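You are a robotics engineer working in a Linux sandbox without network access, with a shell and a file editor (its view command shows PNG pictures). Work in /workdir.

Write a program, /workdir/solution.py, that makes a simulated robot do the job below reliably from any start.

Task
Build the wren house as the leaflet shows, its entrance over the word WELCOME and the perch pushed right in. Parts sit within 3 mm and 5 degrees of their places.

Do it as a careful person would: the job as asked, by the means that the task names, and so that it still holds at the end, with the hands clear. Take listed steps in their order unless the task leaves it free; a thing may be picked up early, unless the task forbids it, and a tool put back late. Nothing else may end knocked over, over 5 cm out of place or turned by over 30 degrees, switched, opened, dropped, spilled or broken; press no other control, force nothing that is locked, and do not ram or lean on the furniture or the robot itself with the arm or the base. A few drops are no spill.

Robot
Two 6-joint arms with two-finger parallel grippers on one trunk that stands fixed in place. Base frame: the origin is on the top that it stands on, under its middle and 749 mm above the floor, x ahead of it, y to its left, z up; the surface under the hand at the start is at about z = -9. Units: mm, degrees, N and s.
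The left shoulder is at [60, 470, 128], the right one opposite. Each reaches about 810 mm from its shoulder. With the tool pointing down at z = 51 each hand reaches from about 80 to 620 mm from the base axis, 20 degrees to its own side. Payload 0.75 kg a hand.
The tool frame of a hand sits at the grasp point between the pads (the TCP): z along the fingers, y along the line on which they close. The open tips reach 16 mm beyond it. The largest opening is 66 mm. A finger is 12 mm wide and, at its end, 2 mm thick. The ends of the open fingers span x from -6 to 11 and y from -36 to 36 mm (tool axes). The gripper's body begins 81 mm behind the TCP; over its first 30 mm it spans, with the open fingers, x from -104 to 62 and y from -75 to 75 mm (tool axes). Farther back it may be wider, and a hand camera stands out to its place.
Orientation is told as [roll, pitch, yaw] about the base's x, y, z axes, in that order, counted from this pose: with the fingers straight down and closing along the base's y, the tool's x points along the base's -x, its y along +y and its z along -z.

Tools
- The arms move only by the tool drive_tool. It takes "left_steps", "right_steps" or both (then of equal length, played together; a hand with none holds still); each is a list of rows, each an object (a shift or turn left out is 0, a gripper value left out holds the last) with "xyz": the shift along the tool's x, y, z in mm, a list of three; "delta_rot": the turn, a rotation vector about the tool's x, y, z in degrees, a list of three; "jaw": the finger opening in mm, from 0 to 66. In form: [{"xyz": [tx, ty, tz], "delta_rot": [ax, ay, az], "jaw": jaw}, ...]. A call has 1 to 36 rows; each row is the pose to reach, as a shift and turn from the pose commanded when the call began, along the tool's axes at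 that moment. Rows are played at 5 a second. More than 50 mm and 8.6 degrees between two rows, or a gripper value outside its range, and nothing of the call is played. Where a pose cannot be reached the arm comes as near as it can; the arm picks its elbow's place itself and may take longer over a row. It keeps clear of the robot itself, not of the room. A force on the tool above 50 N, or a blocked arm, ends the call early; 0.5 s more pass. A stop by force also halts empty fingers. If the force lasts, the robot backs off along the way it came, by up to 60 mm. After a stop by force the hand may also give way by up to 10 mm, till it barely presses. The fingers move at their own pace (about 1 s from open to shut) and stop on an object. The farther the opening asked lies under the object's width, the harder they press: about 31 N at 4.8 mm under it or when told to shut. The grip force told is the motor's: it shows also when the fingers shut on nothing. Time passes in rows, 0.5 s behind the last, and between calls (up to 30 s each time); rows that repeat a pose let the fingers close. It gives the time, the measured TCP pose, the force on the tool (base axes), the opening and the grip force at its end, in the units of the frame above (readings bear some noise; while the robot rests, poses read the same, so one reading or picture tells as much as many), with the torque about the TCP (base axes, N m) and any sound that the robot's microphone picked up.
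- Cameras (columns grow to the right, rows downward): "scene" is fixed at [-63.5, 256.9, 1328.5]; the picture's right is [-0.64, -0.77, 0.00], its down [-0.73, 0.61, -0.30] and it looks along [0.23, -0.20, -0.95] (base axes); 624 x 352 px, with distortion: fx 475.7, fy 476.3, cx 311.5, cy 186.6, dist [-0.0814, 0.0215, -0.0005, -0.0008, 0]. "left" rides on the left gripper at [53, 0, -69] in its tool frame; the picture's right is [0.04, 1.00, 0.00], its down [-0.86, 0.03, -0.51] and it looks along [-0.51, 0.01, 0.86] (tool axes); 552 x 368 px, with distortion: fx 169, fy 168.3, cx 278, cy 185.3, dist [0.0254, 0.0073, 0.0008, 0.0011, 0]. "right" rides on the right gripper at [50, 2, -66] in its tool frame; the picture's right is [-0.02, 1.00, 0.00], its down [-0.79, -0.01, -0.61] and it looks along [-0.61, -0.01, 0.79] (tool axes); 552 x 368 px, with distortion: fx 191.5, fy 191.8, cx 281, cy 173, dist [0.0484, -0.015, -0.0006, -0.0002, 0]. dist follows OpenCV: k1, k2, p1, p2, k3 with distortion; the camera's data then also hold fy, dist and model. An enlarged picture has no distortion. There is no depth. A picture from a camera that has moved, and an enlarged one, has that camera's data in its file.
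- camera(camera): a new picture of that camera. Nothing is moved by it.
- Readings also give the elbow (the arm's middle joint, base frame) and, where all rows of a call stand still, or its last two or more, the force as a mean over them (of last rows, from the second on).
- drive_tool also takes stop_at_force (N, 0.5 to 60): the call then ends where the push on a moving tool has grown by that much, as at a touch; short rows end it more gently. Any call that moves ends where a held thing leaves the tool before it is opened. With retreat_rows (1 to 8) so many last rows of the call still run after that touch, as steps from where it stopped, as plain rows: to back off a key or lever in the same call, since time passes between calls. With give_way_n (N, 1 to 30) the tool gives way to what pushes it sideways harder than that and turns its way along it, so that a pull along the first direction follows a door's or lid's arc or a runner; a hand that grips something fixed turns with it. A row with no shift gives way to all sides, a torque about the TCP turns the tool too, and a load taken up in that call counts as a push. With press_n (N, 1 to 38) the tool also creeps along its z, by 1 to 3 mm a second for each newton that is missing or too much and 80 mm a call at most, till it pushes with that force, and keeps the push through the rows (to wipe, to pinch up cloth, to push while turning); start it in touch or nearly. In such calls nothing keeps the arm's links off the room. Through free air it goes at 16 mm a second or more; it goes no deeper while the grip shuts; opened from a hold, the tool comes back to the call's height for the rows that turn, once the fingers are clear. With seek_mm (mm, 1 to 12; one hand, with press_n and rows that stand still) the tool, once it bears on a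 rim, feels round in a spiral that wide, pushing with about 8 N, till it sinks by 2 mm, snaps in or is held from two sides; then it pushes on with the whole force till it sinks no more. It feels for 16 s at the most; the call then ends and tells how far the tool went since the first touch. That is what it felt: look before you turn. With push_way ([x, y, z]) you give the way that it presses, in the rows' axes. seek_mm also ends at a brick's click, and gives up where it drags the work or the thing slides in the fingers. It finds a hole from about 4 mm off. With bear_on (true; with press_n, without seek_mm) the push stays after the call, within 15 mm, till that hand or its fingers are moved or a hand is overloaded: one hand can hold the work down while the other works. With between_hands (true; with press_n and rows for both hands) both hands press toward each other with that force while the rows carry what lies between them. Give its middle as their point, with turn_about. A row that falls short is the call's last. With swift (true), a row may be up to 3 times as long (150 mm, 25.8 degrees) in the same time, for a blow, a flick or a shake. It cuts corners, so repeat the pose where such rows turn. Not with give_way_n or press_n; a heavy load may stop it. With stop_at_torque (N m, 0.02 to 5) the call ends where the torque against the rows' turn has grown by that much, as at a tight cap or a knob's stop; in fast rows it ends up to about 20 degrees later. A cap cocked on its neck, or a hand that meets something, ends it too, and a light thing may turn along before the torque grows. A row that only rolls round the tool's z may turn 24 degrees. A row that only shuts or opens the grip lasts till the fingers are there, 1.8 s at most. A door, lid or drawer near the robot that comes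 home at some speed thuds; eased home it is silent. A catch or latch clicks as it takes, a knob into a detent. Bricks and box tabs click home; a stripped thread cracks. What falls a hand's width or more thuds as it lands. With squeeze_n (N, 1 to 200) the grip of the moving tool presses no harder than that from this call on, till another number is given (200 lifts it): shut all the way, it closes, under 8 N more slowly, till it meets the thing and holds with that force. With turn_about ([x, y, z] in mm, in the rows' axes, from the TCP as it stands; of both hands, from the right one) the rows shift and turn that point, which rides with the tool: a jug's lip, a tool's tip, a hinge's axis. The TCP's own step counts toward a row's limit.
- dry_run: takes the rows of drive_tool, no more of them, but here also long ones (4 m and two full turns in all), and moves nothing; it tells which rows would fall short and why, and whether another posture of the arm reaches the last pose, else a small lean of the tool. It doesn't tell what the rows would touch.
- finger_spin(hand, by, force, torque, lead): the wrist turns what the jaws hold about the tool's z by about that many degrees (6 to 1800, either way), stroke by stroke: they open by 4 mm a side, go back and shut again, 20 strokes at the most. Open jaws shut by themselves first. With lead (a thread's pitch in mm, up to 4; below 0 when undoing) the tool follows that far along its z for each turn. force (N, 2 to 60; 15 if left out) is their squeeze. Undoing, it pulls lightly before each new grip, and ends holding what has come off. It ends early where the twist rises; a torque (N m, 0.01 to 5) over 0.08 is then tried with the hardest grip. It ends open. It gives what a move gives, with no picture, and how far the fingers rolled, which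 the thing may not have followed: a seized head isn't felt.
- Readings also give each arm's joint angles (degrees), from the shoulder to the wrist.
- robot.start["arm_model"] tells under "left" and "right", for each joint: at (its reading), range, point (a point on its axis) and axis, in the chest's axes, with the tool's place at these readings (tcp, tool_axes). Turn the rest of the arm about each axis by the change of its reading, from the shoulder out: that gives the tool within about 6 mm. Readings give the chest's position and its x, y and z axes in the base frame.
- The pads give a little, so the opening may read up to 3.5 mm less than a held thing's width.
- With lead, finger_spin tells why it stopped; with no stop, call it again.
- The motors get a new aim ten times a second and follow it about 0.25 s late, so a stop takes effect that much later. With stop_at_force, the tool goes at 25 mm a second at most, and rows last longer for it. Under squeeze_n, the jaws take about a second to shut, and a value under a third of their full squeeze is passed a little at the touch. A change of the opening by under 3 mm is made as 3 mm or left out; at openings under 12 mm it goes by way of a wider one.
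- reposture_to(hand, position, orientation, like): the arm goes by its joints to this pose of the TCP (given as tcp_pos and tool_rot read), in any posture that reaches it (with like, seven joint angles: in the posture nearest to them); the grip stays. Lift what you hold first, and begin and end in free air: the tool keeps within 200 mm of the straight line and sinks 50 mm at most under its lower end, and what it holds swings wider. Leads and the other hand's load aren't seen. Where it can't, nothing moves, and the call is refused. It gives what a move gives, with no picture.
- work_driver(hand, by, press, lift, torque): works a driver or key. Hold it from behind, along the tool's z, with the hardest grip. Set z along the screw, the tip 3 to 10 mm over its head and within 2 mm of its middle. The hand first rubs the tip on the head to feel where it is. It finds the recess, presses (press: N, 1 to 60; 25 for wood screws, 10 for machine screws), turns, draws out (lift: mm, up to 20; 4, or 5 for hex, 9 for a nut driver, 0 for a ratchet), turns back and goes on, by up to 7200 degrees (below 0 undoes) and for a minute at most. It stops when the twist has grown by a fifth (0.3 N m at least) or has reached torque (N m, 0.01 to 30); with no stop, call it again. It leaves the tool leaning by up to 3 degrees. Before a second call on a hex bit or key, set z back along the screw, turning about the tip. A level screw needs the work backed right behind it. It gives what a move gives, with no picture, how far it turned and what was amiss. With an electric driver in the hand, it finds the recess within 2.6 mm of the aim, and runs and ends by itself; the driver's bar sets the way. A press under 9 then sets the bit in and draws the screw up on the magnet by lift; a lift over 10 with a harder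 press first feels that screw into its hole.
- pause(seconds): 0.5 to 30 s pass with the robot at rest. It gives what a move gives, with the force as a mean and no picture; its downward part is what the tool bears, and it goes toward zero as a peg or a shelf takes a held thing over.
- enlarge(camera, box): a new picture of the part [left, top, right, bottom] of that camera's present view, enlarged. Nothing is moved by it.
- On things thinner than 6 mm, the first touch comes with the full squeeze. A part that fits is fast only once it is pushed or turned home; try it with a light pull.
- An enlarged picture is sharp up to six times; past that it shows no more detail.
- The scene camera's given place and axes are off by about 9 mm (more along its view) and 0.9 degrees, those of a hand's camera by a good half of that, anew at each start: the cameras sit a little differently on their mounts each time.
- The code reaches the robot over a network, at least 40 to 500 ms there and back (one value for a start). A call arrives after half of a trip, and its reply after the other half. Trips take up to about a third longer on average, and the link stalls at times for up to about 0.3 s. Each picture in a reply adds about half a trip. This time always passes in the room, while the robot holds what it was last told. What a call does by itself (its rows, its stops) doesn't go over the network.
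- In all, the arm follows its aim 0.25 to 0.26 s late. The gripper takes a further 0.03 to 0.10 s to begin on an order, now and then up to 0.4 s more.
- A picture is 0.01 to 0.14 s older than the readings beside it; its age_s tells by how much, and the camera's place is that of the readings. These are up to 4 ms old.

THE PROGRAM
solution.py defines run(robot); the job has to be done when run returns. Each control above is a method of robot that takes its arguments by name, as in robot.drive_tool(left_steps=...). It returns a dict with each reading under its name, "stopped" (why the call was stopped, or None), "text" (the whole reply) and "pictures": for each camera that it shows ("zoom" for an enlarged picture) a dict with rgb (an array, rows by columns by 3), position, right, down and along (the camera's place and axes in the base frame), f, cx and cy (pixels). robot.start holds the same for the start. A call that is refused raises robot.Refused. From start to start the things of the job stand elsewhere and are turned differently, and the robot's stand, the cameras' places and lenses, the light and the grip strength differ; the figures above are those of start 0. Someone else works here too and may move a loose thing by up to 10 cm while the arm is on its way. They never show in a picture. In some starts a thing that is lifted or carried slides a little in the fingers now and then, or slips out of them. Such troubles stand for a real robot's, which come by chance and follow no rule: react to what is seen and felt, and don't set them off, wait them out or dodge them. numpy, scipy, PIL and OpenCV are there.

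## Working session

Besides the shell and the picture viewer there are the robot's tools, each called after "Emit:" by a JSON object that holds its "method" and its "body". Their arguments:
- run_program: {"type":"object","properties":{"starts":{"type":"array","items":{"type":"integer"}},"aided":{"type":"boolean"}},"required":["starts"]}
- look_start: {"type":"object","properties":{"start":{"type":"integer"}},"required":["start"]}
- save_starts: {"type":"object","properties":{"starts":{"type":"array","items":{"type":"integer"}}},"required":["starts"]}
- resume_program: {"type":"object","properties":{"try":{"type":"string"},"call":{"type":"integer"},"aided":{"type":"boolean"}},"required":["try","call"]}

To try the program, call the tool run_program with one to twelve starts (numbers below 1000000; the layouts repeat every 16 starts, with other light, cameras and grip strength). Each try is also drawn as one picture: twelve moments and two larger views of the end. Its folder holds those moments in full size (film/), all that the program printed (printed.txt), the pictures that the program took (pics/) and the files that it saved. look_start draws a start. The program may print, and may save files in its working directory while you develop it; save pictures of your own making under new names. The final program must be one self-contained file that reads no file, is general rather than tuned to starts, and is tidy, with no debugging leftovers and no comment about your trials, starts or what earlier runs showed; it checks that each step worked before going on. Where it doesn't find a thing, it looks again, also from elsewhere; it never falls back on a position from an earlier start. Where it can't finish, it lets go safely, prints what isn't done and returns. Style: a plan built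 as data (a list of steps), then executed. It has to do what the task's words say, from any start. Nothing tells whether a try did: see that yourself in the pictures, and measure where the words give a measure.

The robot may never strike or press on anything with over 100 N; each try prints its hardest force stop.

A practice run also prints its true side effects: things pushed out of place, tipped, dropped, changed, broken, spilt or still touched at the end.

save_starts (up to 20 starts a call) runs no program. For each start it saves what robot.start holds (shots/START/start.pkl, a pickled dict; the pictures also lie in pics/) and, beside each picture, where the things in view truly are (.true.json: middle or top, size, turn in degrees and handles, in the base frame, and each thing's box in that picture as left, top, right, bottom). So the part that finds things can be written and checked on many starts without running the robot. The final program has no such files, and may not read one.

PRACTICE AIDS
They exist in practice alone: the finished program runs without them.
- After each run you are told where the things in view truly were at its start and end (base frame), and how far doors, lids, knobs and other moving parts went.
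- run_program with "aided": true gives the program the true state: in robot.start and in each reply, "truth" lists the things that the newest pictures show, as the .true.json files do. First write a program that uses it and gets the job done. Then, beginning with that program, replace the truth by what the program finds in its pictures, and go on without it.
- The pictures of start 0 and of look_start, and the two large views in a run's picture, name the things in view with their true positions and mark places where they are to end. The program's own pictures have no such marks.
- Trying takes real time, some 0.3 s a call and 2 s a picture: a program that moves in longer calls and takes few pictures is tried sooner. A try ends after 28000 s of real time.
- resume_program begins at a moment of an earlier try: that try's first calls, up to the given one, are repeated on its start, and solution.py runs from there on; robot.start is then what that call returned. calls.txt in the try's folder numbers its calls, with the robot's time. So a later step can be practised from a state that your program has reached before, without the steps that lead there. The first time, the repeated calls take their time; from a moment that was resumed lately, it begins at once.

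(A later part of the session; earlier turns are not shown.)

```bash
cd /workdir && cat build.sh && wc -l src/*.py && cat src/a_geom.py src/b_parts.py
```

```text
#!/bin/bash
# usage: build.sh [last_step] [run_dir step]   |  build.sh final
cd /workdir
if [ "$1" = final ]; then cat src/*.py > solution.py; exit; fi
R=None; [ -n "$2" ] && R="('$2',$3)" && grep "STEP $3 \|END" runs/$2/log.txt | head -1
{ cat src/*.py; echo "LAST=${1:-99};RESUME=$R"; cat dev/hook.py; } > solution.py
python3 -c "import ast;ast.parse(open('solution.py').read())"
  178 src/a_geom.py
   94 src/b_parts.py
  128 src/c_arm.py
   86 src/d_vision.py
  356 src/e_world.py
  260 src/f_survey.py
  155 src/g_plan.py
  464 src/h_job.py
 1721 total
from collections import Counter, defaultdict, namedtuple
from contextlib import suppress
from dataclasses import dataclass
from itertools import combinations, product

import cv2
import numpy as np
from scipy.spatial import ConvexHull, cKDTree
from scipy.spatial.distance import cdist
from scipy.spatial.transform import Rotation


# ---------------------------------------------------------------- poses

def unit(v):
    v = np.asarray(v, float)
    return v / np.maximum(np.linalg.norm(v, axis=-1, keepdims=True), 1e-12)


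def rot(x=0., y=0., z=0.):
    """Rotation matrix of a rotation vector in degrees."""
    return cv2.Rodrigues(np.radians([float(x), float(y), float(z)]))[0]


def rotvec(R):
    return Rotation.from_matrix(R[:3, :3]).as_rotvec(degrees=True)


def pose(p=(0, 0, 0), R=None):
    T = np.eye(4)
    T[:3, 3] = p
    if R is not None:
        T[:3, :3] = R
    return T


def shift(x=0., y=0., z=0.):
    return pose((x, y, z))


def turn(x=0., y=0., z=0.):
    return pose(R=rot(x, y, z))


def inv(T):
    return pose(-T[:3, :3].T @ T[:3, 3], T[:3, :3].T)


def apply(T, points):
    return np.asarray(points, float) @ T[:3, :3].T + T[:3, 3]


def nudge(T, d):
    """T shifted by d[:3] and turned about its own origin by d[3:], both in outer axes."""
    return pose(T[:3, 3] + d[:3], rot(*d[3:]) @ T[:3, :3])


def delta(A, B):
    """The nudge that takes A to B."""
    return np.r_[B[:3, 3] - A[:3, 3], rotvec(B[:3, :3] @ A[:3, :3].T)]


def apart(A, B):
    d = delta(A, B)
    return np.linalg.norm(d[:3]), np.linalg.norm(d[3:])


def moved(T, v):
    return pose(T[:3, 3] + v, T[:3, :3])


def frame_along(direction, roll):
    """A rotation whose z is the direction; at no roll its y is as near the base's y as can be."""
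    z = unit(direction)
    x = unit(np.cross((0.001, 1, 0), z))
    return np.c_[x, np.cross(z, x), z] @ rot(z=roll)


def heading(T):
    return np.degrees(np.arctan2(T[1, 0], T[0, 0]))


def wrap(degrees):
    return (degrees + 180.) % 360. - 180.


# ---------------------------------------------------------------- shapes

def box(x0, x1, y0, y1, z0, z1):
    return np.array([(x, y, z) for x in (x0, x1) for y in (y0, y1) for z in (z0, z1)], float)


def ring(radius, z, sides):
    a = np.arange(sides) * 2 * np.pi / sides
    return np.c_[radius * np.cos(a), radius * np.sin(a), np.full(sides, z)]


def face_planes(points):
    equations = ConvexHull(points).equations
    return equations[np.unique(np.round(equations, 4) + 0., axis=0, return_index=True)[1]]


class Shape:
    """A solid made of convex pieces, with points sampled along all edges that can show in a picture."""

    STEP = 0.5

    def __init__(self, paint, pieces=(), bevel=0.):
        self.paint, self.bevel = paint, bevel
        self.pieces = [(np.asarray(p, float), face_planes(p), paint) for p in pieces]
        self.rows = []
        for points, _, _ in self.pieces:
            self.add_piece_edges(points)

    def contains(self, points):
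        return np.any([(points @ planes[:, :3].T + planes[:, 3]).max(-1) < 0 for _, planes, _ in self.pieces], 0)

    def add_edge(self, points, tangent, n1, n2, sharp, paint):
        rank = (np.arange(len(points)) * 0.6180339887 + 0.37 * len(self.rows)) % 1
        columns = [np.broadcast_to(c, points.shape) for c in (points, tangent, n1, n2)]
        self.rows.append(np.c_[np.hstack(columns), np.full(len(points), sharp), np.full(len(points), paint), rank])

    def line(self, a, b):
        n = max(1, int(np.linalg.norm(b - a) / self.STEP))
        return a + np.outer((np.arange(n) + 0.5) / n, b - a)

    def add_piece_edges(self, points):
        hull = ConvexHull(points)
        for i, neighbours in enumerate(hull.neighbors):
            for k, j in enumerate(neighbours):
                n1, n2 = hull.equations[i, :3], hull.equations[j, :3]
                if j > i and n1 @ n2 < 0.999:
                    a, b = points[np.delete(hull.simplices[i], k)]
                    along, out = self.line(a, b), unit(n1 + n2)
                    beside = [along + 0.01 * n - 0.05 * unit(out - n * (out @ n)) for n in (n1, n2)]
                    free = ~self.contains(beside[0]) & ~self.contains(beside[1])
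                    self.add_edge(along[free], unit(b - a), n1, n2, n1 @ n2 < 0.8, self.paint)

    def add_circle(self, T, radius, z, n1, n2, paint, sharp=True):
        """A round edge about T's z between two faces whose normals are given as (radial, axial)."""
        out = ring(1., 0., max(12, int(2 * np.pi * radius / self.STEP)))
        R, up = T[:3, :3], np.array([0., 0., 1.])
        normals = [(out * n[0] + up * n[1]) @ R.T for n in (n1, n2)]
        self.add_edge(apply(T, out * radius + up * z), np.cross(up, out) @ R.T, *normals, sharp, paint)

    def add_lathe(self, T, profile, paint, rooted=False, sides=36):
        """A turned solid about T's z; profile lists (radius, z) from foot to head."""
        profile = np.array(profile, float)
        steps = unit(np.diff(profile, axis=0))
        normals = [(0., -1.)] + [(s[1], -s[0]) for s in steps] + [(0., 1.)]
        if rooted:
            normals[0] = normals[1]
        for k, (radius, z) in enumerate(profile):
            sharp = np.dot(normals[k], normals[k + 1]) < 0.3 or (rooted and k == 0)
            self.add_circle(T, radius, z, normals[k], normals[k + 1], paint, sharp)
        for (r0, z0), (r1, z1), n in zip(profile, profile[1:], normals[1:]):
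            if z1 > z0:
                points = apply(T, np.vstack([ring(r0, z0, 10), ring(r1, z1, 10)]))
                self.pieces.append((points, face_planes(points), paint))
                for k, (a, b) in enumerate(zip(apply(T, ring(r0, z0, sides)), apply(T, ring(r1, z1, sides)))):
                    n1, n2 = (T[:3, :3] @ rot(z=(k + h) * 360 / sides) @ (n[0], 0, n[1]) for h in (-0.5, 0.5))
                    self.add_edge(self.line(a, b), unit(b - a), n1, n2, False, paint)

    def done(self):
        rows = np.vstack(self.rows)
        self.points, self.tangents, self.n1, self.n2 = (rows[:, k:k + 3] for k in (0, 3, 6, 9))
        self.sharp, self.paints, self.rank = rows[:, 12] > 0, rows[:, 13].astype(int), rows[:, 14]
        corners = np.vstack([p for p, _, _ in self.pieces])
        body = np.vstack([p for p, _, paint in self.pieces if paint == self.paint])
        self.hull = body[ConvexHull(body).vertices]
        self.skin = np.vstack([self.hull, self.points[np.unique(np.floor(self.points / 5), axis=0, return_index=True)[1]]])
        self.planes = np.vstack([planes for _, planes, _ in self.pieces])
        self.starts = np.cumsum([0] + [len(planes) for _, planes, _ in self.pieces[:-1]])
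        self.middle, self.half = (corners.min(0) + corners.max(0)) / 2, np.ptp(corners, axis=0) / 2
        filling = self.middle + self.half * np.random.default_rng(0).uniform(-1, 1, (200, 3))
        self.core = filling[self.contains(filling)]
        self.radius = np.linalg.norm(corners - self.middle, axis=1).max()
        return self


# ---------------------------------------------------------------- the kit, at its nominal size

WOOD, RED, WHITE, GREEN, YELLOW, TABLE, DOWEL, METAL = range(8)
FLOOR_THICKNESS, FLOOR_PEG_HEIGHT, PEG_HEIGHT, PEG_RADIUS = 18., 14., 12., 3.
MIDDLE, HALF_SPAN = 15., 56.6           # the gables stand this far either side of the house's middle
APEX, PITCH = 128., 35.
UPPER_PEG, LOWER_PEG = 31.75, 72.55     # along the slope, from the apex
PERCH_HEIGHT, TENON = 40., 15.
FLOOR_PEGS = [(x, MIDDLE + y) for x in (-30., 30.) for y in (-HALF_SPAN, HALF_SPAN)]


def on_slope(side, distance):
    return shift(z=APEX) @ turn(y=side * PITCH) @ shift(x=side * distance)


def add_peg(shape, T, height=PEG_HEIGHT):
    shape.add_lathe(T, [(PEG_RADIUS, 0), (PEG_RADIUS, height - 1.5), (PEG_RADIUS - 1.2, height)], DOWEL, True, 24)


def floor_shape():
    """Origin in the middle of the top; WELCOME is on the -y edge, the one farther from the pegs."""
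    shape = Shape(WOOD, [box(-80, 80, -90, 90, -FLOOR_THICKNESS, 0)], 2.)
    for x, y in FLOOR_PEGS:
        add_peg(shape, shift(x, y), FLOOR_PEG_HEIGHT)
    return shape.done()


def gable_shape(entrance):
    """Origin in the middle of the foot; the grooves are on the +y face."""
    def strip(x0, x1, back):
        return [(x, y, z) for x in (x0, x1) for y in (-8, back) for z in (0, APEX - abs(x) * np.tan(np.radians(PITCH)))]

    pieces = [box(-7.35, 7.35, -8, 8, 0, 112)]
    for k in (-1, 1):
        pieces += [strip(k * 7.35, k * 48.6, 8), strip(k * 48.6, k * 59.4, 3.1), strip(k * 59.4, k * 66, 8)]
    shape = Shape(RED, pieces)
    for k in (-1, 1):
        for distance in (UPPER_PEG, LOWER_PEG):
            add_peg(shape, on_slope(k, distance))
        if entrance:
            for z, radius in [(78, 14), (PERCH_HEIGHT, 4)] + [(78, 21)] * (k > 0):
                shape.add_circle(shift(z=z) @ turn(x=90 * k), radius, 8, (0, 1), (0, 1), RED)
    return shape.done()


def slat_shape():
    shape = Shape(GREEN, [box(-20, 20, -80, 80, 0, 9)])
    for y in (-HALF_SPAN, HALF_SPAN):
        shape.add_circle(shift(y=y), 3.6, 9, (0, 1), (0, 1), GREEN)
    return shape.done()


def beam_shape():
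    cuts = [-80, -65.4, -47.6, 47.6, 65.4, 80]
    shape = Shape(WHITE, [box(cuts[k], cuts[k + 1], -7, 7, 5 * (k % 2), 30) for k in range(5)])
    add_peg(shape, shift(z=30))
    return shape.done()


def pot_shape():
    shape = Shape(RED)
    shape.add_lathe(pose(), [(12, 0), (9.65, 31), (12, 31), (12, 36)], RED)
    shape.add_circle(pose(), 7, 36, (0, 1), (0, 1), RED)
    return shape.done()


def perch_shape():
    """Origin at the shoulder; the thin end points along +z."""
    shape = Shape(YELLOW)
    shape.add_lathe(pose(), [(5, -42), (6, -41), (6, 0), (4, 0), (4, TENON - 1.5), (3, TENON)], YELLOW)
    return shape.done()


SHAPES = {"floor": floor_shape(), "entrance gable": gable_shape(True), "plain gable": gable_shape(False),
          "board": Shape(WHITE, [box(-52.5, 52.5, -5, 5, 0, 40)], 1.).done(), "slat": slat_shape(),
          "beam": beam_shape(), "pot": pot_shape(), "perch": perch_shape()}
WALLS, RAIL_HEIGHT = ("entrance gable", "plain gable", "board"), 13.

# The gripper in its tool frame. Finger sections are (z, from x, to x, from y, to y), y counted from the pad.
FINGERTIP = np.array([2.7, 0., 16.3])
FINGER_SECTIONS = [(16.3, -2., 7.7, 0.2, 1.5), (-32., -14.7, 19.4, 3.6, 20.6), (-60., -22., 26., 4., 24.)]


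def finger_shape(side):
    sections = [box(x0, x1, side * y0, side * y1, z, z)[::2] for z, x0, x1, y0, y1 in FINGER_SECTIONS]
    return Shape(METAL, [np.vstack(pair) for pair in zip(sections, sections[1:])]).done()


FINGERS = {side: finger_shape(side) for side in (-1, 1)}
PALM = Shape(METAL, [box(-17, 20, -60, 60, -81, -60), box(-33, 27, -75, 75, -108, -81), box(36, 68, -20, 20, -94, -63),
                     box(-115, -33, -22, 22, -150, -102), box(-35, 35, -35, 35, -225, -108)]).done()
FOREARM = Shape(METAL, [box(-32, 32, -36, 36, -30, 320)]).done()
```

```bash
cd /workdir && cat src/c_arm.py src/g_plan.py
```

```text
# ---------------------------------------------------------------- arms

class Trouble(Exception):
    """A step did not go as it should."""


def hand_pose(position, roll_pitch_yaw):
    return pose(position, Rotation.from_euler("xyz", roll_pitch_yaw, degrees=True).as_matrix() @ np.diag([-1., 1., -1.]))


class Arm:
    """One arm as its motors tell it: kinematics, the last readings, and moves that allow for joint friction."""

    LOW = np.array([-170., -95., 24., -165., 14., -170.])
    HIGH = np.array([170., 66., 165., 165., 121., 170.])
    UPPER, FORE, TOOL = np.array([59.55, 0., 300.]), 300., 199.7
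    WEIGHTS = [(1, 8.8, (30, 0, 200)), (2, 7.8, (0, 0, 170)), (5, 9.8, (0, 0, 80))]      # link, newtons, where
    SAG = np.array([0.12, 0.12, 0.112, 0.65, 0.4, 0.6])         # degrees that a joint yields for each N m
    SLACK = np.array([0.16, 0.25, 0.15, 0.12, 0.12, 0.18])      # a joint sticks till its aim is this far off,
    DRAG = np.array([0., 0.064, 0.075, 0.2, 0.35, 0.])          # and this much farther for each N m

    def __init__(self, robot, side):
        self.robot, self.side = robot, side
        self.sign = 1 if side == "left" else -1
        self.shoulder = np.array([60., 470. * self.sign, 128.])
        self.read(robot.start)
        self.aim = self.q
        self.told_mount = inv(self.fk(self.q)) @ Picture(robot.start["pictures"][side]).frame

    def links(self, q):
        """The frames behind each of the six joints, and the tool's."""
        frames = [pose(self.shoulder, rot(z=q[0]))]
        for step in (turn(y=q[1]), pose(self.UPPER, rot(y=q[2])), pose((0, 0, self.FORE), rot(z=q[3])),
                     turn(y=q[4]), turn(z=q[5]), shift(z=self.TOOL)):
            frames.append(frames[-1] @ step)
        return frames

    def fk(self, q):
        return self.links(q)[-1]

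    def jacobian(self, q, point):
        """Shift of a point on the tool, and the tool's turn, for one degree at each joint."""
        frames = self.links(q)[:6]
        axes = np.array([T[:3, k] for T, k in zip(frames, (2, 1, 1, 2, 1, 2))])
        return np.c_[np.radians(np.cross(axes, point - np.array(frames)[:, :3, 3])), axes].T

    def ik(self, T):
        wrist = T[:3, 3] - self.TOOL * T[:3, 2] - self.shoulder
        upper, lean = np.linalg.norm(self.UPPER), np.arctan2(self.UPPER[0], self.UPPER[2])
        bend = np.arccos(np.clip((wrist @ wrist - upper ** 2 - self.FORE ** 2) / (2 * upper * self.FORE), -1, 1))
        rise = np.arctan2(np.hypot(*wrist[:2]), wrist[2])
        rise -= np.arctan2(self.FORE * np.sin(bend), upper + self.FORE * np.cos(bend))
        q = np.degrees([np.arctan2(wrist[1], wrist[0]), rise - lean, bend + lean])
        M = (rot(z=q[0]) @ rot(y=q[1] + q[2])).T @ T[:3, :3]
        return np.r_[q, np.degrees([np.arctan2(M[1, 2], M[0, 2]), np.arccos(np.clip(M[2, 2], -1, 1)),
                                    np.arctan2(M[2, 1], -M[2, 0])])]

    def lead(self, q, way=0., push=(0, 0, 0)):
        """The aim at which joints that move this way (-1, 1, or 0 for at rest) stand at q and push with a force."""
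        frames, load = self.links(q), np.zeros(6)
        for link, force, where in [(link, (0, 0, weight), where) for link, weight, where in self.WEIGHTS] + [(6, push, FINGERTIP)]:
            load[:link + 1] += np.degrees(force @ self.jacobian(q, apply(frames[link], where))[:3, :link + 1]) / 1000
        return q + self.SAG * load + way * (self.SLACK + self.DRAG * abs(load))

    def room(self, q):
        """Degrees left to the nearest joint limit."""
        return min((q - self.LOW).min(), (self.HIGH - q).min())

    def read(self, reply):
        self.q = self.ik(hand_pose(reply[self.side + "_tcp_pos"], reply[self.side + "_tool_rot"]))
        self.width, self.posture = reply[self.side + "_gripper_width"], list(reply[self.side + "_joint angles"])
        if reply.get("stopped"):
            self.aim = self.lead(self.q)
            raise Trouble(f"the {self.side} arm stopped: {reply['stopped']}")

    def play(self, aims, jaw=None):
        """Plays joint aims, one a row."""
        for first in range(0, len(aims), 36):
            back, batch = inv(self.fk(self.aim)), aims[first:first + 36]
            rows = [dict(xyz=T[:3, 3].tolist(), delta_rot=rotvec(T).tolist()) for T in (back @ self.fk(q) for q in batch)]
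            if jaw is not None:
                rows[0]["jaw"] = float(np.clip(jaw, 0, 66))
            reply = self.robot.drive_tool(**{self.side + "_steps": rows})
            self.aim = batch[-1]
            self.read(reply)

    def hop(self, T):
        """Aims at a pose nearby outright, which lands more exactly than rows do."""
        if self.room(self.ik(T)) < -5:
            raise Trouble(f"a place is out of the {self.side} hand's reach")
        angles = Rotation.from_matrix(T[:3, :3] @ np.diag([-1., 1., -1.])).as_euler("xyz", degrees=True)
        try:
            reply = self.robot.reposture_to(hand=self.side, position=T[:3, 3].tolist(), orientation=angles.tolist(), like=self.posture)
        except self.robot.Refused:
            self.play(self.ramp([self.aim, self.ik(T)], 5))
        else:
            self.aim = self.ik(T)
            self.read(reply)

    def ramp(self, stops, stride):
        """Joint aims through the stops that begin and end gently, with at most stride mm between two."""
        fine = np.vstack([np.linspace(a, b, 12, endpoint=False) for a, b in zip(stops, stops[1:])] + [stops[-1]])
        frames = [self.fk(q) for q in fine]
        steps = np.array([apart(A, B) for A, B in zip(frames, frames[1:])]) / (stride, min(7.5, stride / 3))
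        way = np.r_[0, np.cumsum(steps.max(1) + 1e-9)]
        n = int(way[-1]) + 3
        paces = np.minimum(np.minimum((np.arange(n) + 1) / 2, (n - np.arange(n)) / 3.5), 1)
        return list(np.transpose([np.interp(np.cumsum(paces) / paces.sum() * way[-1], way, joint) for joint in fine.T]))

    def glide(self, path, stride):
        """Goes through joint positions, aiming past each by what the friction holds back."""
        stops = [self.aim]
        for before, q in zip([self.q] + list(path), path):
            stops += [self.lead(end, np.clip((q - before) / 0.1, -1, 1)) for end in (before, q)]
        self.play(self.ramp(stops, stride))

    def lean(self, q, force):
        """Goes for q and pushes on from there with a force."""
        way = np.clip(unit(force) @ self.jacobian(q, apply(self.fk(q), FINGERTIP))[:3], -1, 1)
        self.play(self.ramp([self.aim, self.lead(q, way, force)], 3))

    def relax(self):
        self.play(list(np.linspace(self.aim, self.lead(self.q), 3)[1:]))

    def grip(self, jaw):
        self.play([self.aim] * (3 + int(abs(jaw - self.width) / 12)), jaw)


# ---------------------------------------------------------------- getting about

TRUNK = Shape(METAL, [np.vstack([ring(radius, z, 8) for z in (-20, top)]) for radius, top in ((60, 100), (35, 650))]).done()
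LEAFLET = Shape(WHITE, [[(x, y, z) for x, z in ((0, 0), (125, 270), (200, 0)) for y in (-230, 230)]]).done()
RACK_HEIGHT = 22.
UP = np.array([0., 0., 1.])


def least_gap(movers, obstacles, limit):
    gap = limit
    for a, b in product(movers, obstacles):
        if np.linalg.norm(a.middle - b.middle) < a.radius + b.radius + gap:
            gap = min(gap, a.gaps(b.outward(b.shape.skin), limit).min(), b.gaps(a.outward(a.shape.skin), limit).min())
    return gap


class Pilot:
    """Moves one hand about without touching anything, and takes its pictures."""

    MARGIN = 14.

    def __init__(self, world, hand):
        self.world, self.hand, self.arm = world, hand, hand.arm
        self.view = Picture(world.robot.start["pictures"][self.arm.side])

    def load(self):
        return [part for part in self.world.parts if part.bearer is self.hand]

    def obstacles(self, but=(), other_arm=True):
        other = self.world.other(self.hand)
        solids = [part.solid() for part in self.world.parts if part.bearer is not self.hand and part not in but]
        return solids + self.world.fixtures + (other.solids(other.arm.q, other.arm.width) if other_arm else [])

    def clearance(self, q, obstacles):
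        tool = self.hand.pose(q)
        movers = self.hand.solids(q, self.arm.width) + [Solid(p.shape, tool @ p.local(), self.world.scale()) for p in self.load()]
        lowest = min(solid.outward(solid.shape.hull)[:, 2].min() for solid in movers)
        return min(least_gap(movers, obstacles, self.MARGIN), lowest - self.world.table - RACK_HEIGHT)

    def length(self, a, b):
        return np.linalg.norm((a - b) * (9, 9, 7, 5, 5, 2.5))

    def route(self, goal):
        """Joint positions through which the hand gets to the goal with room to spare."""
        start, obstacles, random = self.arm.q, self.obstacles(), np.random.default_rng(0)
        ends = [(q, self.clearance(q, obstacles) - 1) for q in (start, goal)]

        def free(q, margin):
            return self.clearance(q, obstacles) >= min([margin] + [gap + margin * self.length(q, end) / 110 for end, gap in ends])

        def aside(q, offset):
            return np.clip(self.arm.ik(moved(self.arm.fk(q), offset)), self.arm.LOW + 1, self.arm.HIGH - 1)

        paths = [[start, goal]]
        for up, down in product((15, 35, 60, 90, 130, 180), repeat=2):
            paths.append([start, aside(start, (0, 0, up)), aside(goal, (0, 0, down)), goal])
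        for _ in range(300):
            a, b = (aside(q, (0, 0, random.uniform(10, 150))) for q in (start, goal))
            via = aside(a + (b - a) * random.uniform(0, 1, 2).repeat((5, 1)), random.normal((0, 0, 30), 70))
            paths.append([start, a, via, b, goal])
        paths.sort(key=lambda p: sum(map(self.length, p, p[1:])) + 40 * len(p))
        for margin, path in product((self.MARGIN, 6, 2), paths):
            stops = np.vstack([np.linspace(a, b, int(self.length(a, b) / 14) + 2) for a, b in zip(path, path[1:])])
            if all(free(q, margin) for q in random.permutation(stops)):
                return path[1:]
        raise Trouble(f"the {self.arm.side} hand finds no free way")

    def joints(self, T):
        q = self.hand.joints_for(T)
        if self.arm.room(q) < -3:
            raise Trouble(f"a place is out of the {self.arm.side} hand's reach")
        return q

    def headroom(self, T):
        """The lowest place straight over T that has room to spare, or T itself if there is no way up."""
        obstacles, gaps = self.obstacles(), []
        for up in range(0, 181, 10):
            q = self.hand.joints_for(moved(T, UP * up))
            gaps.append(self.clearance(q, obstacles))
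            if up and (self.arm.room(q) < 1 or gaps[-1] < min(gaps[0] - 1, 2)):
                break
            if gaps[-1] >= self.MARGIN:
                return moved(T, UP * up)
        return T

    def travel(self, T, stride=40.):
        self.slide(self.headroom(self.hand.pose()), 14)
        over = self.headroom(T)
        self.arm.glide(self.route(self.joints(over)), stride)
        self.arm.hop(self.arm.fk(self.arm.aim))
        if over[2, 3] > T[2, 3]:
            self.slide(T)

    def slide(self, T, stride=10.):
        """Goes to T in a straight line."""
        here = self.hand.pose()
        legs = int(np.ceil((sum(apart(here, T)) - 0.3) / 25))
        if legs:
            self.arm.glide([self.joints(nudge(here, delta(here, T) * (k + 1) / legs)) for k in range(legs)], stride)

    def approach(self, T, point, back, tolerance, side=(1, 0, 0)):
        """Backs off and comes up to T, always the same way, till a point on the tool stops within the tolerance."""
        arm, at = self.arm, pose(point)
        goal, swing = arm.fk(self.joints(T)) @ at, unit(np.cross(UP, T[:3, 3] - arm.shoulder))
        away = 17 * back + swing * np.sign(swing @ (back + 0.2 * np.array(side))) * max(7 - 17 * abs(swing @ back), 0)
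        weights = np.kron(np.eye(2), frame_along(back, 0).T) / np.c_[[1, 1, 3, 1.8, 1.8, 0.8]] / tolerance
        for done in range(9):
            miss = delta(arm.fk(arm.q) @ at, goal)
            off, turned = np.linalg.norm((weights @ miss).reshape(2, 3), axis=1) / (1 + 0.08 * done)
            if max(off, turned) < 1:
                break
            aim = nudge(arm.fk(arm.aim) @ at, miss * np.repeat((0.75 if off < 2 else 1, turned > 1), 3)) @ inv(at)
            arm.hop(moved(aim, away))
            arm.hop(aim)

    def advance(self, T, point, tries=2):
        """Shifts the tool, without turning it, till a point on it is where it would be at T."""
        arm, goal = self.arm, apply(self.arm.fk(self.joints(T)), point)
        way = unit(goal - apply(arm.fk(arm.q), point))
        for _ in range(tries):
            miss = goal - apply(arm.fk(arm.q), point)
            if miss @ way > 0.9:
                arm.hop(moved(arm.fk(arm.aim), miss))

    def press(self, T, axes, stir):
        """Goes for T although something may be in the way, then stirs by that many mm across the axes' z."""
        self.slide(T, 5)
        if stir:
            aim, angles = self.arm.fk(self.arm.aim), np.linspace(0, 4 * np.pi, 17)[1:]
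            offsets = np.c_[np.cos(angles), np.sin(angles)] * np.minimum(1, 2 * np.sin(angles / 4))[:, None] @ axes[:, :2].T
            self.arm.play([self.arm.ik(moved(aim, (stir + 1.2) * offset)) for offset in offsets])

    def viewpoint(self, target, direction, distance, roll):
        """The tool pose at which the camera sees the target along a direction, clear of the fingers."""
        sight = self.hand.lens()[:3, :3] @ unit((0, -0.32, 1))
        R = frame_along(direction, roll) @ frame_along(sight, 0).T
        return pose(target - distance * unit(direction) - R @ self.hand.lens()[:3, 3], R)

    def picture(self, points=None, box=None):
        """A new picture, enlarged to a box or to the points of interest if there are any."""
        side, size = self.arm.side, self.view.size
        if points is not None:
            uv = np.clip(self.view.project(apply(inv(self.hand.camera()), points)), 0, size)
            half = size / 2 * np.clip(((np.ptp(uv, axis=0) + 24) / size).max(), 0.2, 0.75)
            centre = np.clip((uv.min(0) + uv.max(0)) / 2, half, size - half)
            box = np.r_[centre - half, centre + half]
        if box is None:
            data = self.world.robot.camera(camera=side)["pictures"][side]
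        else:
            data = self.world.robot.enlarge(camera=side, box=[int(edge) for edge in box])["pictures"]["zoom"]
        picture = Picture(data, self.hand, self.world.other(self.hand))
        self.arm.q = picture.q
        return picture
```

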